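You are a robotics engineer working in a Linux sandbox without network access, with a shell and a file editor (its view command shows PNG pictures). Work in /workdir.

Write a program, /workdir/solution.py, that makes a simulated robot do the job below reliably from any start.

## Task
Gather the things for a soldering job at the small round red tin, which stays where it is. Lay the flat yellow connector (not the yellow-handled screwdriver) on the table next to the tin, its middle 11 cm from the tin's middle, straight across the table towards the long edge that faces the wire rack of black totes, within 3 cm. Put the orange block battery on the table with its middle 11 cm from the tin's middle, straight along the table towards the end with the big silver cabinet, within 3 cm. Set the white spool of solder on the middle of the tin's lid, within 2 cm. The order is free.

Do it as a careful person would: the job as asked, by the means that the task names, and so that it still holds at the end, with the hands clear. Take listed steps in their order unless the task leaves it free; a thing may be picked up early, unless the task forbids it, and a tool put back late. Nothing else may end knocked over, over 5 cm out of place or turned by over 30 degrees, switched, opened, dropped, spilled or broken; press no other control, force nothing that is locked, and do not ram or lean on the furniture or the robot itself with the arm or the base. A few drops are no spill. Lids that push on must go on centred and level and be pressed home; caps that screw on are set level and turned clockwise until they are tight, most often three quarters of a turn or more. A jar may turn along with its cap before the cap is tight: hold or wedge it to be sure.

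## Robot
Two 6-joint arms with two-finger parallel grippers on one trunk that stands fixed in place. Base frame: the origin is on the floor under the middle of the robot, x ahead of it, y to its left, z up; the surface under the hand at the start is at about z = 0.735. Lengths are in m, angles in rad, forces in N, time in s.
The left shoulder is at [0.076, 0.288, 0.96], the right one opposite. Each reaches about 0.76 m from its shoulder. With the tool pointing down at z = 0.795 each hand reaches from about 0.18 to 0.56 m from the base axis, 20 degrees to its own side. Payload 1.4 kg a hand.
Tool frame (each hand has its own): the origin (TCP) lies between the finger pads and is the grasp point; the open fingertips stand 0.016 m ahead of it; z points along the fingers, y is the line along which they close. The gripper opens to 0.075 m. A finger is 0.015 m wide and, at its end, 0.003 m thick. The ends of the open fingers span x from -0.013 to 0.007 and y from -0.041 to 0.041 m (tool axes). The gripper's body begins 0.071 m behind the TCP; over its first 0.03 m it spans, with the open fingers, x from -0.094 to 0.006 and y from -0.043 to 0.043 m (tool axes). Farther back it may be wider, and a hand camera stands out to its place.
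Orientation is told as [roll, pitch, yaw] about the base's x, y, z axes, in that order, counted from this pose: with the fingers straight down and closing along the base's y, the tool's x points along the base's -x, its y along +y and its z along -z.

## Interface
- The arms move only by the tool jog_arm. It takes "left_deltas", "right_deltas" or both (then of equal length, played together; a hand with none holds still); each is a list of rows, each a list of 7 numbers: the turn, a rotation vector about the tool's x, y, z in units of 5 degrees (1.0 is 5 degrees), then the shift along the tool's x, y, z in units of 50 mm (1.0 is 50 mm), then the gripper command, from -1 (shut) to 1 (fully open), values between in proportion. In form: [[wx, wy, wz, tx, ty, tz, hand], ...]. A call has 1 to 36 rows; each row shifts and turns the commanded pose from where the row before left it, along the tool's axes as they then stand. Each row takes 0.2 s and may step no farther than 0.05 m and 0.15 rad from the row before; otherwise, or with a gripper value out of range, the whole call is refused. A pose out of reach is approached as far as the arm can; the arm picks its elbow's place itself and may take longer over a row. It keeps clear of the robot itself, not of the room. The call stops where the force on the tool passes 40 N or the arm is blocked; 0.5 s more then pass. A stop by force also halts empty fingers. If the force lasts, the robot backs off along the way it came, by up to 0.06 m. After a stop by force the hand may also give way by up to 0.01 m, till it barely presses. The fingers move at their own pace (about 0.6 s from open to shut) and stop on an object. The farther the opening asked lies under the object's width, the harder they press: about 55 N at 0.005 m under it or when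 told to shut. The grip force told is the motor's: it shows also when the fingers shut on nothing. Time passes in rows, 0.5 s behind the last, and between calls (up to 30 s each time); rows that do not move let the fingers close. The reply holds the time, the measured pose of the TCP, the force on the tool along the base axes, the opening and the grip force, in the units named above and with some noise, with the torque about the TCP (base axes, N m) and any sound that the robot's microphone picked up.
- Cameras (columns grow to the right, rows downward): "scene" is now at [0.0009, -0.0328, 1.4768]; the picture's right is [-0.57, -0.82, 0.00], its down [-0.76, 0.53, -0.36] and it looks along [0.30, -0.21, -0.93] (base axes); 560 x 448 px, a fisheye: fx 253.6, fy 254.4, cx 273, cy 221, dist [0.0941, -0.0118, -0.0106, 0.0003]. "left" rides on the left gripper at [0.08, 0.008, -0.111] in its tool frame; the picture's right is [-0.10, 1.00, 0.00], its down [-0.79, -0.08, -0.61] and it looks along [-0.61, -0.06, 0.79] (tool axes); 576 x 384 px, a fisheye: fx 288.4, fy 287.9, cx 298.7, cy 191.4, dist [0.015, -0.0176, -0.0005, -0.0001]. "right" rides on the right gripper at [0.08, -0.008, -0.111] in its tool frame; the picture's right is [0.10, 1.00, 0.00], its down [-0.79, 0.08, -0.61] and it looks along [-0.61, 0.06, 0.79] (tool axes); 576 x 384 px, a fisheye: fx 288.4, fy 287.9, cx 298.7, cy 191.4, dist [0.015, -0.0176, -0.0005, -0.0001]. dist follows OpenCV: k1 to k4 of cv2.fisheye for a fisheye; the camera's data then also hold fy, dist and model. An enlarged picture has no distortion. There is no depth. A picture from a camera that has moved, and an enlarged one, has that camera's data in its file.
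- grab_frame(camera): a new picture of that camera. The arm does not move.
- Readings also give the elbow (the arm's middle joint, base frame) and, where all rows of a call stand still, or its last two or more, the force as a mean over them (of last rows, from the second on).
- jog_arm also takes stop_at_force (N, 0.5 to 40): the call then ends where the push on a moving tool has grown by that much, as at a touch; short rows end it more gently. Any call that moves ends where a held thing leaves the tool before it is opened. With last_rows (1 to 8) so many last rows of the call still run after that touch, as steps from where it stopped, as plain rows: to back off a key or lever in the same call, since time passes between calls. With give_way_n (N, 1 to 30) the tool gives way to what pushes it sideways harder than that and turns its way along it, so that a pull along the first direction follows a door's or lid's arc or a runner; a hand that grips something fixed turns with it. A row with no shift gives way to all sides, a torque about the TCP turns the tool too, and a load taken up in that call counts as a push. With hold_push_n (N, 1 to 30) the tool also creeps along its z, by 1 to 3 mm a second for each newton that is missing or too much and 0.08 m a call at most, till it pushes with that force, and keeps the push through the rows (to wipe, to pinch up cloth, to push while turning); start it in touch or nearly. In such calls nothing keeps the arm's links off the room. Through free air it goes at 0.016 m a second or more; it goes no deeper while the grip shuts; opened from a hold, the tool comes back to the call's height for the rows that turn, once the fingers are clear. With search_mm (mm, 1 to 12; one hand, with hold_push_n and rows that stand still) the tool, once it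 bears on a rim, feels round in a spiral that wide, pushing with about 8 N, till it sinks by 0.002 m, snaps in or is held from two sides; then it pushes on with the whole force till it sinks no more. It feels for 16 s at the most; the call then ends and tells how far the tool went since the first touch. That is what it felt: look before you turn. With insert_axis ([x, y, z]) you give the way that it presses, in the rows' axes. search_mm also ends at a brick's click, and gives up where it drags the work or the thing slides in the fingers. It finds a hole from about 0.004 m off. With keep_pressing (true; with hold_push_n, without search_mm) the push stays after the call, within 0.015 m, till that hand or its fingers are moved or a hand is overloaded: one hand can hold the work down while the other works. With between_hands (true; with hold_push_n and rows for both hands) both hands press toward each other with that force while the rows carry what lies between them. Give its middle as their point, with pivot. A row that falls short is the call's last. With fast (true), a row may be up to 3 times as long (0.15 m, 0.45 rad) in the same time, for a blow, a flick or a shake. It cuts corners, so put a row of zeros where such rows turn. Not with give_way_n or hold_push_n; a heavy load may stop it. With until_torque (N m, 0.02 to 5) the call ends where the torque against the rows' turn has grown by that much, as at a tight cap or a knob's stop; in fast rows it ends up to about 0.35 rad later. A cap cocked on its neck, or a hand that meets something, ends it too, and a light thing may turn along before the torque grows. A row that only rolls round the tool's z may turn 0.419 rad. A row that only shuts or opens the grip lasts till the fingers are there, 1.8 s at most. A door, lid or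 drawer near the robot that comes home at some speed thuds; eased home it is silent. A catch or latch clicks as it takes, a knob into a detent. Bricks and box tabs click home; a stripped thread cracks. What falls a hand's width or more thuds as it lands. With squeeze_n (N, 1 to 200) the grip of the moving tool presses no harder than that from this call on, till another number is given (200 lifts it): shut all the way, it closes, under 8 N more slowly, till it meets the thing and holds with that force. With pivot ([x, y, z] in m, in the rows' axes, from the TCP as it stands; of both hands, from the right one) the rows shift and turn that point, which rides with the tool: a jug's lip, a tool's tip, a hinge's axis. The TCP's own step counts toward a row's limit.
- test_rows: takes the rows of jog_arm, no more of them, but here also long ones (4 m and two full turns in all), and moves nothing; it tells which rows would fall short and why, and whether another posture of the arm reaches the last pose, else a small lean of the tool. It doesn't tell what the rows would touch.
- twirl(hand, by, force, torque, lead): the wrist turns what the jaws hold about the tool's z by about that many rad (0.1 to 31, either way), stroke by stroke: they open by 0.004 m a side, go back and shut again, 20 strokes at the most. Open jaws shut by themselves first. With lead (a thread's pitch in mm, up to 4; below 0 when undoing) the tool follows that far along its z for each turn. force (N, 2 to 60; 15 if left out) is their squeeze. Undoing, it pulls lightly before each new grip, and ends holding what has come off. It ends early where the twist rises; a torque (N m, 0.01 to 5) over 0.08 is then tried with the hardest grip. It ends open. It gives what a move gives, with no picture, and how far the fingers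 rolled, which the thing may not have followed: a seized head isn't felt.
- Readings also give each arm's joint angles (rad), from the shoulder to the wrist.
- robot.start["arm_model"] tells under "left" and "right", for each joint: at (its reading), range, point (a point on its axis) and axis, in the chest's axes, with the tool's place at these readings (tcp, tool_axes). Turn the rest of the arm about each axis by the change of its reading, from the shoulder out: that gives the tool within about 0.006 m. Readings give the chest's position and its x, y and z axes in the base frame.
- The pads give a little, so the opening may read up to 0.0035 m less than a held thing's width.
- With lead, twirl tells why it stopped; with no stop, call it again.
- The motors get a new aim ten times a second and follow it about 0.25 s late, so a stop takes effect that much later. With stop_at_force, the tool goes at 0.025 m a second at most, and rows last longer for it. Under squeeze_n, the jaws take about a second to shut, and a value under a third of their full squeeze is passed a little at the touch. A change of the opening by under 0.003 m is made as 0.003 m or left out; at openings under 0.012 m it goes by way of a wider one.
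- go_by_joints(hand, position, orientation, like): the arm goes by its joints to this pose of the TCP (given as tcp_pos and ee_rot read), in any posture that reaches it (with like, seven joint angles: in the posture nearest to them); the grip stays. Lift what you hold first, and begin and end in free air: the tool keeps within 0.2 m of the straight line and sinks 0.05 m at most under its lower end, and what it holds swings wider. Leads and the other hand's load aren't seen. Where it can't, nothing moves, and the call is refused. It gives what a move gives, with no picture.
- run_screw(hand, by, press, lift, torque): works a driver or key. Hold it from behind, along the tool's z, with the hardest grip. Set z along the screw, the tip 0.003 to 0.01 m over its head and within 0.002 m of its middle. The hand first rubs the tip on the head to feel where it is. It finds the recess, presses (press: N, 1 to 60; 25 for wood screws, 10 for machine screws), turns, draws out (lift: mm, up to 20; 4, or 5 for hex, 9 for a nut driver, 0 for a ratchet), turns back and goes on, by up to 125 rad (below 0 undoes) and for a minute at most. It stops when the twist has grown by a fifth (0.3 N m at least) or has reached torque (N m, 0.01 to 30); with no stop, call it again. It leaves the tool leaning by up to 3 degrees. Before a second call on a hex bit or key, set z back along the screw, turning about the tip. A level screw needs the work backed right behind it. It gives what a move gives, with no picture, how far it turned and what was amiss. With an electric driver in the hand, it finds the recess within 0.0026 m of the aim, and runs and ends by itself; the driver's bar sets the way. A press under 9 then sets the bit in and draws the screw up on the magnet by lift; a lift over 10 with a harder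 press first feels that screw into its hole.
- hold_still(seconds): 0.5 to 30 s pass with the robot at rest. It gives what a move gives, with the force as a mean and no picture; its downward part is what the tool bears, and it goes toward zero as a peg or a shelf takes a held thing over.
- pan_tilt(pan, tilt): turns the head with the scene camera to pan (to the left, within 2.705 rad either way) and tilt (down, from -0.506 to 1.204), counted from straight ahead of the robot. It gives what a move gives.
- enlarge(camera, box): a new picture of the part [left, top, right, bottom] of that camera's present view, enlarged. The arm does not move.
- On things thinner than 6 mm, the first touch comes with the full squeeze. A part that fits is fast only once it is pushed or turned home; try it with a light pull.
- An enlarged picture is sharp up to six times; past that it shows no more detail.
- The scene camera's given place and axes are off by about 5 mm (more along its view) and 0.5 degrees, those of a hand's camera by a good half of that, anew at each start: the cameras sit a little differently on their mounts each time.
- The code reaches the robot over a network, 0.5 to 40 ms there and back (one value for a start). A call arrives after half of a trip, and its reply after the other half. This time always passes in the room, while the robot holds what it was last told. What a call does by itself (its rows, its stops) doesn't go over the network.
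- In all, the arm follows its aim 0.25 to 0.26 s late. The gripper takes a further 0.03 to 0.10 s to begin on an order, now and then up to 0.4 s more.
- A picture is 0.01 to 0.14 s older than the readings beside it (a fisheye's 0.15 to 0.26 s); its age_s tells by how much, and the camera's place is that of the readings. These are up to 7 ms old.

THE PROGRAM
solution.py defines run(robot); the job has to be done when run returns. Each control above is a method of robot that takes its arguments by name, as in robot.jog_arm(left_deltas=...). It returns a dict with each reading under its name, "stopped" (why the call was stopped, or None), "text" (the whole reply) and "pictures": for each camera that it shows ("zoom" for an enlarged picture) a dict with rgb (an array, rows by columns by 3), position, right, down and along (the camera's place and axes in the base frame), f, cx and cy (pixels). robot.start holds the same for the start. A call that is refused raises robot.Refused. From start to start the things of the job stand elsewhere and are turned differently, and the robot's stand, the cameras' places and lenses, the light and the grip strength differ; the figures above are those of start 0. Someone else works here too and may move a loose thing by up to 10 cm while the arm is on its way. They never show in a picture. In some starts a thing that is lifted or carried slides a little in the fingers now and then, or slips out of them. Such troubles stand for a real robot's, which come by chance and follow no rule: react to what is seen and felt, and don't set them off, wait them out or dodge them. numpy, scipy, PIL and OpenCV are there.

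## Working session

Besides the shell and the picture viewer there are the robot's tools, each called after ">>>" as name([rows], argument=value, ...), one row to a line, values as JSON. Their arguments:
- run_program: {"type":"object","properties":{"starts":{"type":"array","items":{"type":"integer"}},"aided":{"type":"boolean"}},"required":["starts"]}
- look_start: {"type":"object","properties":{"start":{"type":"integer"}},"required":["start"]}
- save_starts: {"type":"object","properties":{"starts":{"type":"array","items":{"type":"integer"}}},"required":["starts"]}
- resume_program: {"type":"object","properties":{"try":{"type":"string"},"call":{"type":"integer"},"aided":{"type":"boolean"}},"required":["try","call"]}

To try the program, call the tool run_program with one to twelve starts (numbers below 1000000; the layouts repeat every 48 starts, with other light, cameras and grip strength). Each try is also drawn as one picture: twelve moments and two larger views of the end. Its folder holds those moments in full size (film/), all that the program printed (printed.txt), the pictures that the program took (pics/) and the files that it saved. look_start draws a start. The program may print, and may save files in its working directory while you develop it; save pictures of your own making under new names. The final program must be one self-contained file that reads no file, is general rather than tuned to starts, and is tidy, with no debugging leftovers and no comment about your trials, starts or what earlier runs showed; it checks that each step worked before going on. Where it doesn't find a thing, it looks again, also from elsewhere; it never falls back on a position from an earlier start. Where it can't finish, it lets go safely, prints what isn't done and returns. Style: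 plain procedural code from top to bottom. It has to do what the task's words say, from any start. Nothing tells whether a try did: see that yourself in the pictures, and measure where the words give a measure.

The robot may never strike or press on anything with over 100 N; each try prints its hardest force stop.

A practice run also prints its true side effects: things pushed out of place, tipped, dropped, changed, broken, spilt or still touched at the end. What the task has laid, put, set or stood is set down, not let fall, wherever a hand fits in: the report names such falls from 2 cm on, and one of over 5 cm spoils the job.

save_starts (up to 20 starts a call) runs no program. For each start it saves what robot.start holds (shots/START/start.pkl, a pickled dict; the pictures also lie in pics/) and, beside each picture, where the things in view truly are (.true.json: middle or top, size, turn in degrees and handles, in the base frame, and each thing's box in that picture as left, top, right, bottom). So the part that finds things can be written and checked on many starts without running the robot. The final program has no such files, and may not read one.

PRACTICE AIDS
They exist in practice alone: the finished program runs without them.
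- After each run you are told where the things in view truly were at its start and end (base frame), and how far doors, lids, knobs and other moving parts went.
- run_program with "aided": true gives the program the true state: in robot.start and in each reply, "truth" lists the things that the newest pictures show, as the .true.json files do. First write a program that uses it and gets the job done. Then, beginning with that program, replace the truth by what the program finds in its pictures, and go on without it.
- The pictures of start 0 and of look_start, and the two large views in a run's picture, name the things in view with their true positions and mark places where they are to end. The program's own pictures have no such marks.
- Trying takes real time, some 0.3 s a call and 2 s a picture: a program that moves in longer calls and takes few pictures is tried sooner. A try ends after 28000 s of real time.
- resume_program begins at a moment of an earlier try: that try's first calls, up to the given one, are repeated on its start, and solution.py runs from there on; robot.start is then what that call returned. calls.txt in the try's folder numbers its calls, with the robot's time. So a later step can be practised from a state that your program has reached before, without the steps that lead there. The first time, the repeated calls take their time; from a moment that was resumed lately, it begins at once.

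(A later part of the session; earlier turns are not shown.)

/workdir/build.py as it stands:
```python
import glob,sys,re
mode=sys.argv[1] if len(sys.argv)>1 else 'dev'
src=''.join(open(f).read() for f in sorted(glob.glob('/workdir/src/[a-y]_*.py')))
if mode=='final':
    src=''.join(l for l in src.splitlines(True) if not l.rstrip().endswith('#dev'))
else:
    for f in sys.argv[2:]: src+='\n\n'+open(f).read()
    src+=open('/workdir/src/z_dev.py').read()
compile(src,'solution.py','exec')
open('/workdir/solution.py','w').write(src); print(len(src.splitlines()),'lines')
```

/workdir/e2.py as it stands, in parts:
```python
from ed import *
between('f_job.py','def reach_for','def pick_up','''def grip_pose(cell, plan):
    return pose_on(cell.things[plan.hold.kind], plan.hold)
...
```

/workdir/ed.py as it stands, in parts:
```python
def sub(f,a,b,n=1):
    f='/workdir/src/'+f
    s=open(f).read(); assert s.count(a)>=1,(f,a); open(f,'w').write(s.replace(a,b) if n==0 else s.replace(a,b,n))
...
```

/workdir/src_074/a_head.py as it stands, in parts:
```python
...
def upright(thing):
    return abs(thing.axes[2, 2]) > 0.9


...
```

```bash
cd /workdir; for r in 076_start180 076_start132 076_start324 076_start36; do echo == $r; grep -h "freeing\|push \|SETB\|pushed 1\|deepened\|lowered\|  grip\|find scene spool\|held at\|touch" runs/$r/notes.txt | cut -c1-200 | head -22; done; grep -n "slip\|left the tool" runs/076_start180/calls.txt | head
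```

```text
== 076_start180
[24] find scene spool [726.4  -0.6 750.5] yaw 3  err [-0.6 -5.6] trueyaw -162.0 1.0
[39] freeing 11.269332151831108 4.722282928333892 [ -2.3  41.9 -15.5]
[42] push [-6.7 52.9  0. ] [1.2 4.7] right cost 15.6 (place 0.0) [722.2 -43.  799.3] head -4 tilt 51 bank 77 pad [ -2.3 -43.5  48.5] open 75 gaps [35.2 52.3 29.3] spare 11 -> [715.5   9.9 799.3] head 
[62]   pushed 1 [-0.1 -0.3  1.2] spoo [723.  37. 750.] -163.0 conn [312. -72. 746.] 76.0 [ 1.2 -0.3  1.1]
[73] find scene spool [722.8  31.3 750.5] yaw -2  err [-0.2 -5.7] trueyaw -163.0 0.99
[102]   deepened [ 5.7 -5.8 -0. ]
[104]   lowered [ 0.3 -0.6 -2.2] height -1.1102230246251565e-13 spare 1.9068847276800804 [ 4.4 -0.8  0.9]
[105]   grip 0.0572 54.1
[108]   held at [710.3  36.9 755.3] yaw -2  err [ 0.3 -4.1] trueyaw -162.0 dz 3.3 tilt 2 truetilt 3 0.47
[110] SETBACK stopped in row 5 (left hand): the held thing left the tool; the commanded pose is now the measured one
[117] find scene spool [709.4  43.6 750.5] yaw 0  err [-0.6 -5.4] trueyaw -159.0 0.99
[145]   deepened [-0.  0. -0.]
[150]   lowered [ 2.6 -1.4 12.7] height -1.1102230246251565e-13 spare 13.920771339757664 [-7.3  1.7  2.9]
[151]   grip 0.0551 53.8
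[154]   held at [706.9  45.2 769.4] yaw 2  err [ 2.9 -6.8] trueyaw -157.0 dz 19.4 tilt 1 truetilt 0 0.4
[156] SETBACK stopped in row 1 (left hand): the held thing left the tool; the commanded pose is now the measured one
[163] find scene spool [704.2  47.1 750.5] yaw -4  err [ 0.2 -4.9] trueyaw -157.0 1.0
== 076_start132
[27] find scene spool [735.9 -10.7 750.5] yaw 4  err [  8.9 -15.7] trueyaw -162.0 1.0
[43] freeing 15.539230887565656 6.477816889352674 [ -2.2  41.9 -15.5]
[46] push [-0.8 54.2  0. ] [0.  0.9] right cost 20.0 (place 0.0) [726.  -57.8 799.9] head -57 tilt 0 bank 82 pad [ -3.3 -49.3  48.4] open 75 gaps [40.  46.6 30.2] spare 15 -> [725.2  -3.6 799.9] head 
[62]   pushed 1 [-1.4  0.4 -2.5] spoo [729.  43. 750.] -175.0 conn [312. -72. 746.] 76.0 [ 3.8  0.4 -1.6]
[74] find scene spool [737.7  27.  750.5] yaw -1  err [  8.7 -16. ] trueyaw -175.0 1.0
[102]   deepened [ 7.6 -6.7 -0. ]
[104]   lowered [ 1.5 -0.3 -0.9] height -1.1102230246251565e-13 spare 9.040498245176721 [-8.6  2.4  4.5]
[105]   grip 0.0555 53.5
[108]   held at [727.4  31.3 753.4] yaw -1  err [  8.4 -13.7] trueyaw -175.0 dz 1.4 tilt 3 truetilt 3 0.77
[113]   held at [639.8  -4.8 829. ] yaw -0  err [  6.8 -12.8] trueyaw -174.0 dz -0.0 tilt 3 truetilt 3 0.4
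[134]   touch [ 1.5 -1.7 -1.6]
[142] find scene spool [649.5 -20.2 809.5] yaw -4  err [  8.5 -15.2] trueyaw -175.0 1.0
== 076_start324
[26] find scene spool [727.   11.  750.5] yaw -1  err [-0.  6.] trueyaw -162.0 0.99
[42] freeing 10.480340224382616 6.023041451114064 [ -2.6  41.9 -15.5]
[45] push [-5.  57.3  0. ] [1.7 2.6] right cost 14.2 (place 0.0) [723.1 -39.4 799.9] head -55 tilt 0 bank 82 pad [  3.8 -49.2  48.4] open 75 gaps [38.8 52.5 30.2] spare 15 -> [718.1  17.9 799.9] head 
[61]   pushed 1 [ 0.8 -1.3 -0.5] spoo [728.  42. 750.] -168.0 conn [312. -72. 746.] 76.0 [-6.  -2.7  3.5]
[73] find scene spool [727.5  48.  750.5] yaw 0  err [0.5 6. ] trueyaw -169.0 0.96
[102]   deepened [ 7.2 -7.2 -0. ]
[104]   lowered [ 2.5 -0.4 -2.3] height -1.1102230246251565e-13 spare 3.6452483630715626 [-6.9  2.7  2.6]
[105]   grip 0.0571 54.6
[108]   held at [716.9  50.9 755. ] yaw -0  err [2.9 5.9] trueyaw -169.0 dz 3.0 tilt 4 truetilt 3 0.4
[113]   held at [629.1  12.2 829.3] yaw 0  err [-2.9  5.2] trueyaw -169.0 dz -0.7 tilt 4 truetilt 3 0.61
[135]   touch [ 3.1 -2.3 -0.9]
[143] find scene spool [646.2   2.3 809.5] yaw 2  err [0.2 5.3] trueyaw -170.0 0.97
== 076_start36
[25] find scene spool [720.9  10.9 750.5] yaw 1  err [-6.1  5.9] trueyaw -162.0 0.99
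[41] freeing 7.861820346393326 4.198410037033722 [ -2.4  41.9 -15.5]
[44] push [-6.6 57.1  0. ] [2.6 3.5] right cost 12.6 (place 0.0) [719.7 -39.3 799.9] head -55 tilt 0 bank 82 pad [  1.8 -49.3  48.4] open 75 gaps [37.1 54.1 30.2] spare 14 -> [713.1  17.9 799.9] head 
[64]   pushed 1 [-0.4 -0.6  2.1] spoo [726.  43. 750.] -167.0 conn [312. -72. 746.] 76.0 [-4.9 -2.7  2.2]
[76] find scene spool [719.9  48.4 750.5] yaw 1  err [-6.1  5.4] trueyaw -167.0 0.94
[104]   deepened [ 7.8 -6.5 -0. ]
[106]   lowered [ 4.6 -2.3  4.6] height 0.0 spare 8.210628840761292 [-8.2  2.9  4. ]
[107]   grip 0.0558 54.5
[110]   held at [709.3  51.7 751.2] yaw 2  err [-5.7  5.7] trueyaw -167.0 dz -0.8 tilt 4 truetilt 3 0.63
[114]   held at [627.   11.8 830.2] yaw 0  err [-7.   4.8] trueyaw -168.0 dz -1.8 tilt 4 truetilt 2 0.4
[134]   touch [ 1.9 -1.5 -1. ]
[142] find scene spool [636.    4.2 809.5] yaw -1  err [-6.   5.2] trueyaw -168.0 0.94
```

```bash
cd /workdir && cat src/c_motion.py | sed -n 1,200p; sed -n '/^\[102\]/,/^\[117\]/p' runs/076_start180/notes.txt | cut -c1-220
```

```text
# ------------------------------------------------------------ moving the arms
#
# A pose is a position and a matrix of axes. "Read" poses are what the robot
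# tells; "true" poses include the error that the hand's camera has shown. That
# is a shift, and a turn about a pivot in the wrist that goes round with the arm.

NO_ERROR = np.zeros(3), np.eye(3)
PIVOT_TO_TCP = 0.21


class Setback(Exception):
    """A step did not work out."""


def new_cell(robot):
    """Everything that is known about the robot and the table."""
    cell = SimpleNamespace(robot=robot, readings=robot.start, things={}, clutter=None, home_pan=0.0,
                           toward_rack=None, failed=[], opening=dict.fromkeys(SIDE, WIDEST),
                           error=dict.fromkeys(SIDE, NO_ERROR), usual_error=dict.fromkeys(SIDE, NO_ERROR))
    cell.command = {hand: read_pose(cell, hand) for hand in SIDE}
    return cell


def read_pose(cell, hand, readings=None):
    readings = readings or cell.readings
    turn = Rotation.from_euler("xyz", readings[hand + "_ee_rot"]).as_matrix()
    return np.array(readings[hand + "_tcp_pos"], float), turn @ FINGERS_DOWN


def pivot_of(pose):
    return pose[0] - PIVOT_TO_TCP * pose[1][..., 2]


def arm_axes(hand, read_pivot):
    return turned("z", bearing_of(read_pivot - SHOULDER[hand]))


def as_true(cell, hand, pose):
    (shift, turn), arm = cell.error[hand], arm_axes(hand, pivot_of(pose))
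    axes = arm @ turn @ transposed(arm) @ pose[1]
    return pivot_of(pose) + shift + PIVOT_TO_TCP * axes[..., 2], axes


def as_read(cell, hand, pose):
    shift, turn = cell.error[hand]
    arm = arm_axes(hand, pivot_of(pose) - shift)
    axes = arm @ turn.T @ transposed(arm) @ pose[1]
    return pivot_of(pose) - shift + PIVOT_TO_TCP * axes[..., 2], axes


def error_between(hand, read, true):
    arm = arm_axes(hand, pivot_of(read))
    return pivot_of(true) - pivot_of(read), arm.T @ true[1] @ read[1].T @ arm


def true_pose(cell, hand):
    return as_true(cell, hand, read_pose(cell, hand))


def joints_at(cell, hand, pose):
    return joints_for(hand, *as_read(cell, hand, pose))[0]


def raised(cell, hand, pose, rise):
    return as_true(cell, hand, risen(hand, *as_read(cell, hand, pose), rise))


def backed(cell, hand, pose, back):
    """True poses drawn back along the fingers; the farther, the more they are upright and the elbow is bent."""
    axes = matrix(np.cross(UP, pose[1][..., 2]) * back / 0.3) @ pose[1]
    read = as_read(cell, hand, (pose[0] - back * axes[..., 2], axes))
    return as_true(cell, hand, within_reach(hand, *read, reserve=0.1 * back))


def grip_width(cell, hand):
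    return cell.readings[hand + "_grip_width"]


def go_to(cell, hand, pose):
    """Go by the joints to a read pose. This also settles where the command stands."""
    orientation = Rotation.from_matrix(pose[1] @ FINGERS_DOWN).as_euler("xyz")
    cell.command[hand] = pose
    with suppress(cell.robot.Refused):
        cell.readings = cell.robot.go_by_joints(hand=hand, position=pose[0].tolist(), orientation=orientation.tolist(),
                                                like=joints_for(hand, *pose)[0].tolist())


def jog(cell, hand, poses, pace, settling=0):
    """Lead the command through read poses, by the pace a row at most, and check that the hand follows."""
    position, axes = cell.command[hand]
    rows, stopped, grip = [], None, 2 * cell.opening[hand] / WIDEST - 1
    for pose in poses:
        for goal, goal_axes in zip(*straight_path(hand, (position, axes), pose, pace)):
            turn, shift = vector(axes.T @ goal_axes), (goal - position) @ axes
            rows.append(np.r_[turn / (5 * DEGREE), shift / 0.05, grip].tolist())
            position, axes = goal, goal_axes
    rows += [[0, 0, 0, 0, 0, 0, grip]] * settling
    while rows and not stopped:
        cell.readings = cell.robot.jog_arm(**{hand + "_deltas": rows[:36]})
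        rows, stopped = rows[36:], cell.readings["stopped"]
    cell.command[hand] = position, axes
    behind = length(position - read_pose(cell, hand)[0])
    if stopped or behind > 0.035:
        say('STOP', hand, stopped, cell.readings[hand + "_force"], (position - read_pose(cell, hand)[0]) * 1000)  #dev
        go_to(cell, hand, read_pose(cell, hand))
        # Friction alone can make a stretched arm count as blocked just short of its aim.
        if behind > 0.025 or "blocked" not in stopped:
            raise Setback(stopped or f"the {hand} hand did not follow")


def set_opening(cell, hand, opening):
    cell.opening[hand] = float(np.clip(opening, 0, WIDEST))
    jog(cell, hand, [cell.command[hand]], 0.01)


def travel(cell, hand, stations, pace=0.045):
    """Move through free air by way of these sets of joint angles."""
    jog(cell, hand, zip(*joint_path(hand, joints_for(hand, *cell.command[hand])[0], *stations)), pace)


def way_in(cell, hand, pose):
    """Joint angles from the parked arm to a pose: first round, then down."""
    joints = joints_at(cell, hand, pose)
    return [np.r_[joints[0], PARKED[1:]], joints]


def miss_of(cell, hand, goal):
    position, axes = true_pose(cell, hand)
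    return length(goal[0] - position) + 0.06 * length(vector(goal[1] @ axes.T))


def ease(cell, hand, goal, within):
    """Go gently to a true pose, then move each joint's command on by what friction leaves of its way.

    The corrections are small, as large ones set the arm swinging, and they never press the hand down hard.
    """
    for attempt in range(11):
        say('   ease', (true_pose(cell, hand)[0] - goal[0]) * 1000, vector(true_pose(cell, hand)[1] @ goal[1].T) / DEGREE, 'lead', (cell.command[hand][0] - read_pose(cell, hand)[0]) * 1000, cell.readings[hand + "_force"], truths(), level=2)  #dev
        miss = miss_of(cell, hand, goal)
        if miss < within + 0.0005 * attempt:
            return
        part, lower = (min(0.007 / miss, 1), 0.014) if attempt else (1, 0.005)
        way = joints_at(cell, hand, goal) - joints_for(hand, *read_pose(cell, hand))[0]
        position, axes, _ = pose_for(hand, joints_for(hand, *cell.command[hand])[0] + part * way)
        position[2] = max(position[2], as_read(cell, hand, goal)[0][2] - lower)
        jog(cell, hand, [within_reach(hand, position, axes, reserve=-0.0005)], 0.005, settling=3)
    raise Setback(f"the {hand} hand did not get to its place")


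def lift(cell, hand, rise, pace=0.012):
    """Raise the hand. It tilts where a joint comes to the end of its range."""
    rises = np.linspace(0, rise, int(rise / 0.025) + 2)[1:, None]
    joints = joints_for(hand, *risen(hand, *cell.command[hand], rises))[0]
    jog(cell, hand, zip(*pose_for(hand, in_range(joints))[:2]), pace)


def sink(cell, hand, depth):
    """Go down in short steps till the hand stops following. Tells whether it did within this depth.

    The joints are soft, so a touch shows far sooner in the hand's place than in the force.
    Friction alone can hold the hand for a step or two.
    """
    heights = []
    for _ in range(int(depth / 0.002)):
        position, axes = cell.command[hand]
        jog(cell, hand, [within_reach(hand, position - 0.002 * UP, axes)], 0.004)
        heights.append(read_pose(cell, hand)[0][2])
        say('   down', true_pose(cell, hand)[0] * 1000, 'lead', (cell.command[hand][0] - read_pose(cell, hand)[0]) * 1000, cell.readings[hand + "_force"], level=2)  #dev
        under_way = heights[0] - heights[-1] > 0.005 or heights[-1] - position[2] > 0.01
        if under_way and len(heights) > 5 and heights[-6] - heights[-1] < 0.003:
            jog(cell, hand, [(position + 0.005 * UP, axes)], 0.004)
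            return True
    return False


def swing_in(cell, hand):
    """Swing the hand level toward the robot's middle and hardly ahead, as tall things may stand round it."""
    position, axes = cell.command[hand]
    offset = position - SHOULDER[hand]
    angle = -SIDE[hand] * max(SIDE[hand] * bearing_of(offset) + INWARD, 0)
    way = SHOULDER[hand] + turned("z", np.linspace(0, angle, 16)) @ offset
    way[:, 0] = np.minimum(way[:, 0], max(position[0], SWING_AHEAD))
    with suppress(Setback):
        jog(cell, hand, [(place, axes) for place in way], 0.02)


def park(cell, hand):
    """Take the arm up and to its side, out of the head camera's way. Where it is held up, it backs off first."""
    for _ in range(4):
        with suppress(Setback):
            lift(cell, hand, max(1.12 - cell.command[hand][0][2], 0), 0.04)
            travel(cell, hand, [np.r_[joints_for(hand, *cell.command[hand])[0][0], PARKED[1:]], PARKED])
            break
        with suppress(Setback):
            position, axes = cell.command[hand]
            jog(cell, hand, [within_reach(hand, position - 0.03 * axes[:, 2], axes)], 0.01)
    go_to(cell, hand, pose_for(hand, PARKED)[:2])
    cell.error[hand] = NO_ERROR
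[102]   saw tin (1.0, 'colour', array([ 2.8,  2.9,  0.1, -0.1,  0.7, -0. ,  0. ,  0. ,  0. ]))
[102]   both 0.8 [ 2.4  2.4  1.2  1.3  0.5  0.3  1.  -0.4 -0.2]
[102]   error [-0.3 -6.2 -6.6] [0.9 1.6 1.5]
[102]   deepened [ 5.7 -5.8 -0. ]
[102]    ease [-2.3  6.8 18.4] [1.4 0.5 0.6] lead [-3.3 -1.7 -7.3] [-6.3  1.4  1.1] spoo [723.  37. 750.] -163.0 conn [312. -72. 746.] 76.0
[103]    ease [ 1.  -0.7  2.9] [ 0.5 -0.1  0.3] lead [-4.3 -1.  -7.9] [-4.8  1.7  2.2] spoo [723.  37. 750.] -163.0 conn [312. -72. 746.] 76.0
[104]   lowered [ 0.3 -0.6 -2.2] height -1.1102230246251565e-13 spare 1.9068847276800804 [ 4.4 -0.8  0.9]
[105]   grip 0.0572 54.1
[108]   hold 0.47 [ 1.5  2.2 -4.4 -0.1 -1.3  0.2]
[108]   held at [710.3  36.9 755.3] yaw -2  err [ 0.3 -4.1] trueyaw -162.0 dz 3.3 tilt 2 truetilt 3 0.47
[108]   placing 0.14 [634.6  -3.3 820.3] head -43 tilt 59 bank 0
[109] STOP left stopped in row 5 (left hand): the held thing left the tool; the commanded pose is now the measured one [-0.2  0.3  0. ] [-63.2 -46.4  28. ]
[110] SETBACK stopped in row 5 (left hand): the held thing left the tool; the commanded pose is now the measured one
[117] find scene spool [709.4  43.6 750.5] yaw 0  err [-0.6 -5.4] trueyaw -159.0 0.99
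```

```bash
cd /workdir && python build.py final && python unused.py; diff final_072.py solution.py
```

```text
1784 lines
unused ['run']
undefined set()
long []
[]
1083a1084
> RUN_UP = 0.015
1212c1213
<         faces = np.arange(36) * np.pi / 18
---
>         faces = np.arange(72) * np.pi / 36
1320c1321,1380
<                 best = SimpleNamespace(hand=hand, grip=pose, hold=hold, opening=opening, spot=spot, cost=cost)
---
>                 best = SimpleNamespace(pushing=False, hand=hand, grip=pose, hold=hold, opening=opening,
>                                        spot=spot, cost=cost)
>     return best
> 
> 
> def part_way(thing, spot, part):
>     """The point on the table at this part of a thing's way to a spot."""
>     return np.r_[(thing.middle + part * (spot - thing.middle))[:2], TABLE]
> 
> 
> def stroke_to(thing, spot):
>     """The hand's shift that first meets a thing and then pushes it to a spot."""
>     return (apart(spot, thing.middle) + RUN_UP) * level(bearing_of(spot - thing.middle))
> 
> 
> def best_push(cell, thing, spot, hands, facing=None):
>     """The best way to push a round thing to a spot, or None. The hand lies on its side and uses the lower fingertip."""
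>     stroke, best = stroke_to(thing, spot), None
>     shifts = np.linspace(0, 1, 4)[:, None] * stroke
>     if gaps(cell, surface(thing) + shifts[:, None], [thing.kind]).min() < 0.01:
>         return None
>     skew, tilt, roll = np.radians(list(product(range(-30, 31, 5), range(40, 83, 3), np.r_[-100:-40:10, 50:101:10]))).T
>     fingertip = thing.middle + 0.01 * UP - (SIZE[thing.kind][0] / 2 + RUN_UP) * stroke / length(stroke)
>     for hand in hands:
>         axes = tool_axes(bearing_of(thing.middle - SHOULDER[hand]) + skew, tilt) @ turned("z", roll)
>         position = fingertip - 0.016 * axes[..., 2] + np.sign(axes[:, 2:, 1]) * WIDEST / 2 * axes[..., 1]
>         cost = np.max([reach_cost(cell, hand, (position + shift, axes)) for shift in shifts], 0)
>         cost = cost + table_cost(hand, (position, axes), WIDEST)
>         if facing is not None:
>             cost = cost + turning_cost(axes, facing)
>         keep = np.argsort(cost)[:np.clip(np.isfinite(cost).sum(), 1, 600)]
>         pose, cost = picked((position, axes), keep), cost[keep]
>         cost = cost + shortfall(thing_distance(carried(pose, both_fingers(WIDEST)), thing).min(-1), 0.005, 0.009)
>         cost = cost + column_cost(cell, hand, pose, WIDEST, thing.kind, np.linspace(NEAR_LOOK + 0.02, FAR_LOOK, 3))
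>         cost = cost + np.max([room_cost(cell, hand, (pose[0] + shift, pose[1]), WIDEST, thing.kind)
>                               for shift in shifts], 0)
>         pose, cost = picked(pose, cost.argmin()), cost.min()
>         path = joint_path(hand, *way_in(cell, hand, backed(cell, hand, pose, FAR_LOOK)))
>         cost = cost + room_cost(cell, hand, path, WIDEST, None, 0.02).max()
>         if cost < (best.cost if best else np.inf):
>             best = SimpleNamespace(pushing=True, hand=hand, grip=pose, hold=hold_of(thing, pose), opening=WIDEST,
>                                    spot=spot, cost=cost)
>     return best
> 
> 
> def farthest_push(cell, thing, spot, hands, facing):
>     """The push that takes a round thing as far toward a spot as there is room for, or None."""
>     pushes = (best_push(cell, thing, part_way(thing, spot, part), hands, facing) for part in np.linspace(1, 0.3, 15))
>     return next(filter(None, pushes), None)
> 
> 
> def best_freeing(cell, thing, spot, cost):
>     """The push across its way that brings the cost of moving a thing to a spot farthest below this one, or None."""
>     best = None
>     for distance, side, angle in product((0.042, 0.028, 0.014), (1, -1), (75, 90, 105, 120)):
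>         pushed = shifted(thing, distance * level(bearing_of(spot - thing.middle) + side * angle * DEGREE))
>         push = best_push(cell, thing, np.r_[pushed.middle[:2], TABLE], SIDE)
>         onward = push and push.cost / 2 < cost and best_plan(cell, pushed, spot, SIDE)
>         if onward and onward.cost + push.cost / 2 < cost:
>             best, cost = push, onward.cost + push.cost / 2
1462,1463c1522,1524
<     """Plan the grip anew with what the hand's camera has shown."""
<     renewed = best_plan(cell, cell.things[plan.hold.kind], plan.spot, [plan.hand], true_pose(cell, plan.hand)[1])
---
>     """Plan the move anew with what the hand's camera has shown."""
>     planner = farthest_push if plan.pushing else best_plan
>     renewed = planner(cell, cell.things[plan.hold.kind], plan.spot, [plan.hand], true_pose(cell, plan.hand)[1])
1465,1466c1526,1527
<         raise Setback(f"there is no room to grip the {plan.hold.kind}")
<     plan.grip, plan.hold, plan.opening = renewed.grip, renewed.hold, renewed.opening
---
>         raise Setback(f"there is no room for the hand at the {plan.hold.kind}")
>     vars(plan).update(vars(renewed))
1501a1563,1573
> def deepened(cell, plan):
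>     """The grip's pose. A round thing pops out of a grip short of its middle, so the hand goes on as far as it can."""
>     (position, axes), thing = grip_pose(cell, plan), cell.things[plan.hold.kind]
>     short = (thing.middle - position - axes @ PAD) * [1, 1, 0]
>     for part in np.linspace(1, 0.2, 5) if thing.kind in ROUND else []:
>         pose = position + part * short, axes
>         if np.isfinite(reach_cost(cell, plan.hand, pose) + room_cost(cell, plan.hand, pose, plan.opening, thing.kind)):
>             return pose
>     return position, axes
> 
> 
1504c1576
<     hand, pose = plan.hand, grip_pose(cell, plan)
---
>     hand, pose = plan.hand, deepened(cell, plan)
1563a1636,1645
> def push_aside(cell, plan):
>     """Lower a fingertip beside a thing, push it to its spot, and draw back from it."""
>     hand, kind = plan.hand, plan.hold.kind
>     (position, axes), stroke = grip_pose(cell, plan), stroke_to(cell.things[kind], plan.spot)
>     ease(cell, hand, raised(cell, hand, (position, axes), 0.012), 0.004)
>     for part in 0, 0.25, 0.5, 0.75, 1, 0:
>         ease(cell, hand, (position + part * stroke, axes), 0.003)
>     cell.things[kind].middle[:2] = plan.spot[:2]
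> 
> 
1592,1594c1674,1679
<         lower_round(cell, plan)
<         pick_up(cell, plan)
<         deliver(cell, plan)
---
>         if plan.pushing:
>             push_aside(cell, plan)
>         else:
>             lower_round(cell, plan)
>             pick_up(cell, plan)
>             deliver(cell, plan)
1625a1711,1722
> def urgent_spool_plan(cell):
>     """A move for the spool if the tin makes it hard to get at, or None. Without a fair grip, it is pushed aside."""
>     spool, spot = cell.things["spool"], spot_for(cell, "spool")
>     if not SIZE["tin"][0] < apart(spool.middle, spot) < 0.13:
>         return None
>     plan = best_plan(cell, spool, spot, SIDE)
>     cost = plan.cost if plan else np.inf
>     if cost > 22:
>         return best_freeing(cell, spool, spot, cost) or plan
>     return plan if cost > 4 else None
> 
> 
1629c1726,1727
<     The spool could be knocked off the tin, so it goes last unless it is in the way or the others keep failing.
---
>     The spool could be knocked off the tin, so it goes last, unless it is in
>     the way, the others keep failing, or they could shut it in.
1631c1729,1730
<     others = [kind for kind in kinds if kind != "spool" and sum(plan.hold.kind == kind for plan in cell.failed) < 4]
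---
>     hopeful = [kind for kind in kinds if sum(plan.hold.kind == kind for plan in cell.failed) < 4]
>     others = [kind for kind in hopeful if kind != "spool"]
1633a1733,1735
>     urgent = "spool" in (hopeful or kinds) and not in_the_way and urgent_spool_plan(cell)
>     if urgent:
>         return urgent
1638,1640c1740
<             if part < 1:
<                 spot = np.r_[(thing.middle + part * (spot - thing.middle))[:2], TABLE]
<             plan = best_plan(cell, thing, spot, SIDE)
---
>             plan = best_plan(cell, thing, part_way(thing, spot, part) if part < 1 else spot, SIDE)
```

```bash
cd /workdir && cat src/a_head.py
```

```text
"""Gather a connector, a battery and a spool of solder at the red tin.

The head camera finds the things, the table's edge, the rack and the height of
the clutter. Each thing is then moved by the grip that keeps the most room
round the hand; the hand's camera corrects the arm's readings on the way, and
the head camera checks the result. Lengths are in m and angles in rad.
"""
from contextlib import suppress
from itertools import product
from types import SimpleNamespace

import cv2
import numpy as np
from scipy import ndimage, signal
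from scipy.spatial.transform import Rotation

TABLE = 0.735
BESIDE_TIN = 0.11
TOLERANCE = {"connector": 0.03, "battery": 0.03, "spool": 0.02}
UP = np.array([0.0, 0.0, 1.0])
DEGREE = np.pi / 180


# ---------------------------------------------------------------- geometry

def turned(axis, angle):
    """Rotation matrices about a base axis, for one angle or an array of them."""
    angle = np.asarray(angle, float)
    vectors = angle.reshape(-1, 1) * np.eye(3)["xyz".index(axis)]
    return Rotation.from_rotvec(vectors).as_matrix().reshape(angle.shape + (3, 3))


def transposed(axes):
    return np.swapaxes(axes, -1, -2)


def matrix(vector):
    return Rotation.from_rotvec(vector).as_matrix()


def vector(rotation):
    return Rotation.from_matrix(rotation).as_rotvec()


def level(angle):
    """Level unit vectors at these bearings."""
    return np.stack([np.cos(angle), np.sin(angle), 0 * np.asarray(angle)], -1)


def bearing_of(way):
    return np.arctan2(way[..., 1], way[..., 0])


def length(way):
    return np.linalg.norm(way, axis=-1)


def apart(a, b):
    """Level distance between points."""
    return length((a - b)[..., :2])


def carried(pose, points):
    """Points given in the frame of a pose, or of several, in the base frame."""
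    position, axes = pose
    return position[..., None, :] + points @ transposed(axes)


def corners(size):
    return np.array(list(product((-0.5, 0.5), repeat=3))) * np.asarray(size)


def ring(radius, height):
    return radius * level(np.arange(32) * np.pi / 16) + height * UP


def block(size, rounding, height=0.0):
    """Points on a box with rounded edges."""
    ways = np.array(list(product((0, 1), repeat=3))[1:], float)
    ways /= np.linalg.norm(ways, axis=1, keepdims=True)
    eighth = np.array(size) / 2 - rounding + rounding * ways
    return (corners(2)[:, None] * eighth).reshape(-1, 3) + height * UP


def picked(pose, index):
    return pose[0][index], pose[1][index]


def box_distance(points, middle, axes, size):
    beyond = np.abs((points - middle) @ axes) - np.asarray(size) / 2
    return length(np.maximum(beyond, 0)) + np.minimum(beyond.max(-1), 0)


# -------------------------------------------------------------- the things

SIZE = {"spool": np.array([0.058, 0.058, 0.031]),
        "tin": np.array([0.054, 0.054, 0.059]),
        "battery": np.array([0.026, 0.017, 0.048]),
        "connector": np.array([0.074, 0.026, 0.022])}
ROUND = ("tin", "spool")

# Convex parts whose rims bound the colour of each thing in a picture.
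PARTS = {"tin": [np.r_[ring(0.025, -0.0295), ring(0.025, 0.02)],
                 np.r_[ring(0.0267, 0.018), ring(0.0267, 0.0285), ring(0.026, 0.0295)]],
         "spool": [np.r_[ring(0.029, 0.0155), ring(0.029, 0.0135)],
                   np.r_[ring(0.029, -0.0155), ring(0.029, -0.0135)],
                   ring(0.009, 0.0155)],
         "battery": [block((0.0254, 0.0167, 0.0455), 0.0016, -0.00125),
                     block((0.0254, 0.0167, 0.002), 0.001, 0.0205)],
         "connector": [block(SIZE["connector"], 0.0045)]}

# The ways each thing can rest; the first is the proper one.
RESTS = {"tin": [np.eye(3)],
         "spool": [np.eye(3), turned("y", np.pi / 2)],
         "battery": [np.eye(3), turned("y", np.pi / 2), turned("y", np.pi / 2) @ turned("z", np.pi / 2)],
         "connector": [np.eye(3)]}


def new_thing(kind, middle, axes):
    return SimpleNamespace(kind=kind, middle=np.array(middle, float), axes=axes)


def extent(thing, way):
    """The thing's size along a direction."""
    own = np.abs(np.einsum("...i,...ij->...j", way, thing.axes))
    if thing.kind in ROUND:
        return SIZE[thing.kind][0] * length(own[..., :2]) + SIZE[thing.kind][2] * own[..., 2]
    return own @ SIZE[thing.kind]


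def upright(thing):
    return abs(thing.axes[2, 2]) > 0.9


def surface(thing):
    return np.concatenate(PARTS[thing.kind]) @ thing.axes.T + thing.middle


def thing_distance(points, thing):
    if thing.kind not in ROUND:
        return box_distance(points, thing.middle, thing.axes, SIZE[thing.kind])
    own = (points - thing.middle) @ thing.axes
    flat = np.stack([np.hypot(own[..., 0], own[..., 1]), 0 * own[..., 1], own[..., 2]], -1)
    return box_distance(flat, 0, np.eye(3), SIZE[thing.kind])


# ------------------------------------------------------------------ the arms

SIDE = {"left": 1.0, "right": -1.0}
SHOULDER = {hand: np.array([0.06, 0.3 * side, 0.96]) for hand, side in SIDE.items()}
SHOULDER_OFFSET, UPPER_ARM, WRIST_LINK = 0.02, 0.264, 0.074
FOREARM, FOREARM_BEND = np.hypot(0.245, 0.06), np.arctan2(0.06, 0.245)
WRIST_TO_TCP = np.array([0.044, 0.0, 0.1663])
FINGERS_DOWN = np.diag([-1.0, 1.0, -1.0])
PARKED = np.array([0.0, -0.05, 0.0, 1.3, 0.0, np.pi / 2, 0.0])
INWARD, SWING_AHEAD = 0.4, 0.29
LOWEST = np.array([-2.583, -1.536, -np.inf, 0.035, -1.536, 0.035, -2.059])
HIGHEST = np.array([3.019, 2.059, np.inf, 3.054, 1.536, 3.107, 2.059])
WIDEST = 0.075

# The plate that carries the arms, and the shoulders on it: middle and size.
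PLATE = (np.array([0.045, 0.0, 0.825]), np.array([0.24, 0.866, 0.07]))
BODY = [PLATE] + [(place - 0.025 * UP, np.array([0.1, 0.1, 0.14])) for place in SHOULDER.values()]
PLATE_FRONT = PLATE[0][0] + PLATE[1][0] / 2


def joints_for(hand, position, axes):
    """Joint angles for TCP poses, and how much reach each leaves to spare."""
    side = SIDE[hand]
    across, along = axes[..., 0], axes[..., 2]
    wrist = position - axes @ WRIST_TO_TCP - SHOULDER[hand]
    bearing = bearing_of(wrist)
    outward = level(bearing)
    pitch = np.arctan2(-along[..., 2], (along * outward).sum(-1))
    swing = np.arcsin(np.clip((along * np.cross(UP, outward)).sum(-1), -1, 1))
    out = np.hypot(wrist[..., 0], wrist[..., 1]) - SHOULDER_OFFSET - WRIST_LINK * np.cos(pitch)
    up = wrist[..., 2] + WRIST_LINK * np.sin(pitch)
    span = np.hypot(out, up)
    elbow = np.arccos(np.clip((span ** 2 - UPPER_ARM ** 2 - FOREARM ** 2) / (2 * UPPER_ARM * FOREARM), -1, 1))
    lean = np.arctan2(out, up) - np.arctan2(FOREARM * np.sin(elbow), UPPER_ARM + FOREARM * np.cos(elbow))
    unrolled = -np.sin(pitch)[..., None] * outward - np.cos(pitch)[..., None] * UP
    roll = np.arctan2((np.cross(unrolled, across) * along).sum(-1), (unrolled * across).sum(-1))
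    wrist_pitch = pitch - lean - elbow - FOREARM_BEND + np.pi / 2
    joints = np.stack([-side * bearing, lean, 0 * lean, elbow + FOREARM_BEND,
                       wrist_pitch, np.pi / 2 + side * swing, -side * roll], -1)
    return joints, UPPER_ARM + FOREARM - span


def pose_for(hand, joints):
    """TCP poses for joint angles, and points along the arm from the shoulder to the wrist."""
    side = SIDE[hand]
    outward = level(-side * joints[..., 0])

    def dipped(angle):
        return np.cos(angle)[..., None] * outward - np.sin(angle)[..., None] * UP

    forearm_pitch = joints[..., 1] + joints[..., 3] - np.pi / 2
    pitch = forearm_pitch + joints[..., 4]
    shoulder = SHOULDER[hand] + SHOULDER_OFFSET * outward
    elbow = shoulder + UPPER_ARM * dipped(joints[..., 1] - np.pi / 2)
    forearm_end = elbow + FOREARM * dipped(forearm_pitch - FOREARM_BEND)
    wrist = forearm_end + WRIST_LINK * dipped(pitch)
    swing, roll = side * (joints[..., 5:6] - np.pi / 2), -side * joints[..., 6:7]
    along = np.cos(swing) * dipped(pitch) + np.sin(swing) * np.cross(UP, outward)
    unrolled = dipped(pitch + np.pi / 2)
    across = np.cos(roll) * unrolled + np.sin(roll) * np.cross(along, unrolled)
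    axes = np.stack([across, np.cross(along, across), along], -1)
    links = [shoulder + part * (elbow - shoulder) for part in (0.4, 0.7, 1.0)]
    links += [elbow + part * (forearm_end - elbow) for part in (0.25, 0.5, 0.75, 1.0)]
    links += [wrist, wrist - 0.05 * unrolled]
    return wrist + axes @ WRIST_TO_TCP, axes, np.stack(links, -2)


def tool_axes(heading, tilt, bank=0.0):
    """Fingers tilted from straight down toward a heading, their closing line banked."""
    return turned("z", heading) @ turned("x", bank) @ turned("y", -np.asarray(tilt)) @ FINGERS_DOWN


def within_reach(hand, position, axes, reserve=0.0):
    """The poses, drawn in toward the shoulder where the elbow would have to straighten."""
    for _ in range(4):
        joints, spare = joints_for(hand, position, axes)
        position = position + np.minimum(spare - 0.002 - reserve, 0)[..., None] * level(-SIDE[hand] * joints[..., 0])
    return position, axes


def risen(hand, position, axes, rise):
    """The poses raised. Near the plate they also move ahead, and they keep the elbow from snapping through."""
    clear = position[..., :1] - PLATE_FRONT
    ahead = np.minimum(0.065 - clear, rise - (clear - 0.01).clip(0, 0.025)).clip(0)
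    return within_reach(hand, position + rise * UP + ahead * level(0.0), axes, reserve=0.12 * np.squeeze(rise))


def in_range(joints):
    return np.clip(joints, LOWEST + 0.03, HIGHEST - 0.03)


def joint_path(hand, *stations):
    """TCP poses along straight lines between sets of joint angles, closer together where each line ends."""
    stations, legs = in_range(stations), []
    for start, end in zip(stations, stations[1:]):
        parts = np.sin(np.linspace(0, np.pi / 2, int(np.abs(end - start).max() / 0.045) + 2)[1:, None])
        legs.append(start + parts * (end - start))
    return pose_for(hand, np.concatenate(legs))[:2]


def straight_path(hand, start, end, pace):
    """TCP poses on the straight way to an end, spaced by the pace, and closer where a joint has far to turn."""
    twist = vector(start[1].T @ end[1])
    parts = np.linspace(0, 1, 201)[:, None]
    way = start[0] + parts * (end[0] - start[0]), start[1] @ matrix(parts * twist)
    turning = np.abs(np.diff(joints_for(hand, *way)[0], axis=0)).max(1)
    effort = np.maximum(max(length(end[0] - start[0]), length(twist) / 3, 1e-6) / 200, turning / 5).cumsum()
    marks = np.linspace(0, effort[-1], int(effort[-1] / pace) + 2)[1:]
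    return picked(way, 1 + np.searchsorted(effort, marks).clip(0, 199))


def finger_points(opening, side):
    """Points on one finger, in the tool frame. It is a wedge, with a slanted back."""
    # At the tip and at the root: z, the x of the back, and the thickness.
    tip, root = np.array([(0.016, -0.007, 0.003), (-0.066, -0.094, 0.031)])
    sections = tip + np.linspace(0, 1, 11)[:, None] ** 1.2 * (root - tip)
    shut = np.array([[x, side * y, z] for z, back, thick in sections
                     for x in (0.005, back / 2, back) for y in (0.0, thick)])
    return shut + np.multiply.outer(opening, [0, side / 2, 0])[..., None, :]


def both_fingers(opening):
    return np.concatenate([finger_points(opening, side) for side in (1, -1)], -2)


def hand_points(hand):
    """Points on the gripper's body and on its camera, in the tool frame."""
    lens = np.array([0.08, 0.008 * SIDE[hand], -0.111])
    look = turned("y", -0.657)
    cube = np.array(list(product((-0.012, 0, 0.012), (-0.013, 0, 0.013), (-0.027, -0.003)))) @ look.T + lens
    stalk = [[x, lens[1] * x / lens[0] + y, -0.114] for x in (0.015, 0.035, 0.055, 0.07) for y in (-0.005, 0.005)]
    rack = list(product([0.007], np.linspace(-0.04, 0.04, 9), [-0.058]))
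    rail = list(product(np.linspace(-0.094, 0.006, 6), np.linspace(-0.045, 0.045, 5), [-0.071]))
    behind = list(product((-0.094, -0.044, 0.006), (-0.045, 0, 0.045), [-0.1]))
    return np.r_[cube, stalk, rack, rail, behind]
```

```bash
cd /workdir && python - <<'EOF'
from ed import *
sub('a_head.py','''round the hand; the hand's camera corrects the arm's readings on the way, and
the head camera checks the result. Lengths are in m and angles in rad.
''','''round the hand; the hand's camera corrects the arm's readings on the way, and
the head camera checks the result. A spool that no grip reaches behind the tin
is first pushed out from there. Lengths are in m and angles in rad.
''')
sub('f_job.py','if cost > 22:','if cost > 22 and upright(spool):')
EOF
python build.py final && python unused.py && cp solution.py final_077.py
```

```text
1785 lines
unused ['run']
undefined set()
long []
[]
```

>>> run_program(starts=[420,468,516,564])

```text
start 420: the program ran to its end; ended at 421 s after 263 calls; force stops 0; side effects: none; picture: runs/077_start420/film.png
truly, at the start (base frame, m): thermocouple connector middle [0.312, -0.072, 0.746], turned 76.0 degrees; work table top [0.46, 0.1, 0.735], turned 90.0 degrees; block battery middle [0.593, -0.176, 0.759], turned 103.0 degrees; solder spool middle [0.727, 0.005, 0.75], turned -162.0 degrees; flux tin lid middle [0.64, 0.0, 0.788], turned 90.0 degrees; power adapter middle [0.445, -0.152, 0.749], turned -120.0 degrees; usb plug middle [0.392, -0.211, 0.738], turned 100.0 degrees; stepper motor middle [0.42, -0.045, 0.764], turned 100.0 degrees; data plug middle [0.524, -0.335, 0.739], turned 90.0 degrees; screwdriver middle [0.411, 0.302, 0.747], turned 20.0 degrees; flux tin middle [0.64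, 0.0, 0.763], turned 90.0 degrees; motor connector middle [0.525, 0.214, 0.745], turned 90.0 degrees; usb cable middle [0.59, -0.425, 0.737]
truly, at the end (base frame, m): thermocouple connector middle [0.525, -0.001, 0.746], turned 79.0 degrees; work table top [0.46, 0.1, 0.735], turned 90.0 degrees; block battery middle [0.643, 0.108, 0.759], turned 109.0 degrees; solder spool middle [0.639, -0.007, 0.81], turned -162.0 degrees; flux tin lid middle [0.638, -0.003, 0.788], turned 91.0 degrees
truly, parts that move: carton lid turns from 0 (shut) to 150 (open) degrees: -0 at the start, -0 to -0 on the way, -0 at the end; laptop lid turns from 0 (shut) to 135 (open) degrees: 107 at the start, 107 to 107 on the way, 107 at the end
The connector, the battery and the spool are in place.

start 468: the program ran to its end; ended at 413 s after 264 calls; force stops 0; side effects: yellow plug was dropped, not set down; thermocouple connector was let fall 11 cm into its place; picture: runs/077_start468/film.png
truly, at the start (base frame, m): thermocouple connector middle [0.312, -0.072, 0.746], turned 76.0 degrees; work table top [0.46, 0.1, 0.735], turned 90.0 degrees; block battery middle [0.593, -0.176, 0.759], turned 103.0 degrees; solder spool middle [0.727, 0.005, 0.75], turned -162.0 degrees; flux tin lid middle [0.64, 0.0, 0.788], turned 90.0 degrees; power adapter middle [0.445, -0.152, 0.749], turned -120.0 degrees; usb plug middle [0.392, -0.211, 0.738], turned 100.0 degrees; stepper motor middle [0.42, -0.045, 0.764], turned 100.0 degrees; screwdriver middle [0.411, 0.302, 0.747], turned 20.0 degrees; motor connector middle [0.525, 0.214, 0.745], turned 90.0 degrees; data plug middle [0.524, -0.335, 0.739], turned 90.0 degrees; flux tin middle [0.64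, 0.0, 0.763], turned 90.0 degrees; carton lid middle [0.426, 0.452, 0.77], turned to -0.0 degrees (shut 0.0, open 150.0); small carton middle [0.412, 0.452, 0.753], turned 90.0 degrees; usb cable middle [0.59, -0.425, 0.737]; rubber grommet middle [0.671, -0.375, 0.738], turned 90.0 degrees
truly, at the end (base frame, m): thermocouple connector middle [0.437, -0.092, 0.746], turned 83.0 degrees; work table top [0.46, 0.1, 0.735], turned 90.0 degrees; block battery middle [0.646, 0.113, 0.759], turned 115.0 degrees; solder spool middle [0.644, -0.004, 0.81], turned -173.0 degrees; flux tin lid middle [0.64, 0.001, 0.788], turned 90.0 degrees
truly, parts that move: carton lid turns from 0 (shut) to 150 (open) degrees: -0 at the start, -0 to -0 on the way, -0 at the end; laptop lid turns from 0 (shut) to 135 (open) degrees: 107 at the start, 107 to 107 on the way, 107 at the end
Setback: stopped in row 19 (left hand): the held thing left the tool; the commanded pose is now the measured one.
Stopped: there is no safe way to move the connector.
Not done: connector.

start 516: the program ran to its end; ended at 1561 s after 850 calls; force stops 0; side effects: none; picture: runs/077_start516/film.png
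truly, at the start (base frame, m): thermocouple connector middle [0.312, -0.072, 0.746], turned 76.0 degrees; work table top [0.46, 0.1, 0.735], turned 90.0 degrees; block battery middle [0.593, -0.176, 0.759], turned 103.0 degrees; solder spool middle [0.727, 0.005, 0.75], turned -162.0 degrees; flux tin lid middle [0.64, 0.0, 0.788], turned 90.0 degrees; power adapter middle [0.445, -0.152, 0.749], turned -120.0 degrees; usb plug middle [0.392, -0.211, 0.738], turned 100.0 degrees; stepper motor middle [0.42, -0.045, 0.764], turned 100.0 degrees; screwdriver middle [0.411, 0.302, 0.747], turned 20.0 degrees; motor connector middle [0.525, 0.214, 0.745], turned 90.0 degrees; data plug middle [0.524, -0.335, 0.739], turned 90.0 degrees; carton lid middle [0.426, 0.452, 0.77], turned to -0.0 degrees (shut 0.0, open 150.0); small carton middle [0.412, 0.452, 0.753], turned 90.0 degrees; flux tin middle [0.64, 0.0, 0.763], turned 90.0 degrees; usb cable middle [0.59, -0.425, 0.737]; rubber grommet middle [0.671, -0.375, 0.738], turned 90.0 degrees
truly, at the end (base frame, m): thermocouple connector middle [0.513, 0.021, 0.746], turned 82.0 degrees; work table top [0.46, 0.1, 0.735], turned 90.0 degrees; block battery middle [0.636, 0.134, 0.759], turned -158.0 degrees; solder spool middle [0.626, 0.019, 0.81], turned -168.0 degrees; flux tin lid middle [0.628, 0.022, 0.788], turned 90.0 degrees
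truly, parts that move: carton lid turns from 0 (shut) to 150 (open) degrees: -0 at the start, -0 to -0 on the way, -0 at the end; laptop lid turns from 0 (shut) to 135 (open) degrees: 107 at the start, 107 to 107 on the way, 107 at the end; blower rotor turns from 0 (shut) to 360 (open) degrees: 0 at the start, 0 to 0 on the way, 0 at the end
Setback: there is no room for the hand at the spool.
Setback: there is no room to set the battery down.
Setback: there is no room to set the battery down.
The connector, the battery and the spool are in place.

start 564: the program ran to its end; ended at 750 s after 449 calls; force stops 0; side effects: none; picture: runs/077_start564/film.png
truly, at the start (base frame, m): thermocouple connector middle [0.312, -0.072, 0.746], turned 76.0 degrees; work table top [0.46, 0.1, 0.735], turned 90.0 degrees; block battery middle [0.593, -0.176, 0.759], turned 103.0 degrees; solder spool middle [0.727, 0.005, 0.75], turned -162.0 degrees; flux tin lid middle [0.64, 0.0, 0.788], turned 90.0 degrees; usb plug middle [0.392, -0.211, 0.738], turned 100.0 degrees; screwdriver middle [0.411, 0.302, 0.747], turned 20.0 degrees; power adapter middle [0.445, -0.152, 0.749], turned -120.0 degrees; stepper motor middle [0.42, -0.045, 0.764], turned 100.0 degrees; motor connector middle [0.525, 0.214, 0.745], turned 90.0 degrees; data plug middle [0.524, -0.335, 0.739], turned 90.0 degrees; carton lid middle [0.426, 0.452, 0.77], turned to -0.0 degrees (shut 0.0, open 150.0); flux tin middle [0.64, 0.0, 0.763], turned 90.0 degrees; small carton middle [0.412, 0.452, 0.753], turned 90.0 degrees
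truly, at the end (base frame, m): thermocouple connector middle [0.52, 0.019, 0.746], turned 61.0 degrees; work table top [0.46, 0.1, 0.735], turned 90.0 degrees; block battery middle [0.634, 0.126, 0.759], turned 106.0 degrees; solder spool middle [0.635, 0.01, 0.81], turned 179.0 degrees; flux tin lid middle [0.628, 0.018, 0.788], turned 92.0 degrees
truly, parts that move: carton lid turns from 0 (shut) to 150 (open) degrees: -0 at the start, -0 to -0 on the way, -0 at the end; laptop lid turns from 0 (shut) to 135 (open) degrees: 107 at the start, 107 to 107 on the way, 107 at the end
Setback: there is no room for the hand at the spool.
Setback: there is no room for the hand at the spool.
Setback: there is no room for the hand at the spool.
The connector, the battery and the spool are in place.
```

```bash
cd /workdir; ls runs/077_start564 runs/077_start564/film; head -c 600 runs/077_start564/calls.txt; grep -n "go_by_joints" runs/077_start564/calls.txt | cut -c1-80
```

```text
runs/077_start564:
calls.txt
film
film.png
pics
printed.txt
solution.py

runs/077_start564/film:
00_0s.png
01_42s.png
02_97s.png
03_165s.png
04_210s.png
05_326s.png
06_378s.png
07_478s.png
08_556s.png
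09_629s.png
10_669s.png
11_750s.png
1 3.8 s jog_arm
2 5.9 s jog_arm
3 13.7 s jog_arm
4 16.4 s jog_arm
5 17.1 s go_by_joints
6 20.9 s jog_arm
7 22.8 s jog_arm
8 30.6 s jog_arm
9 32.9 s jog_arm
10 33.6 s go_by_joints
11 34.8 s pan_tilt
12 34.8 s grab_frame
13 35.1 s enlarge
14 36.2 s pan_tilt
15 36.2 s grab_frame
16 39.2 s pan_tilt
17 39.2 s grab_frame
18 42.1 s pan_tilt
19 42.1 s grab_frame
20 43.6 s pan_tilt
21 43.6 s grab_frame
22 44.7 s enlarge
23 46.7 s enlarge
24 46.7 s enlarge
25 48.2 s enlarge
26 49.8 s enlarge
27 50.0 s enlarge
28 51.3 s enlarge
29 51.6 s enlarge
30 53.6 s pan_tilt
31 53.6 s grab_frame
32 53.7 s enlarge
35:5 17.1 s go_by_joints
10:10 33.6 s go_by_joints
79:79 165.9 s go_by_joints
105:105 201.0 s go_by_joints
153:153 300.4 s go_by_joints
179:179 336.3 s go_by_joints
205:205 370.8 s go_by_joints
253:253 470.3 s go_by_joints
317:317 555.3 s go_by_joints
386:386 659.2 s go_by_joints
444:444 744.5 s go_by_joints
```

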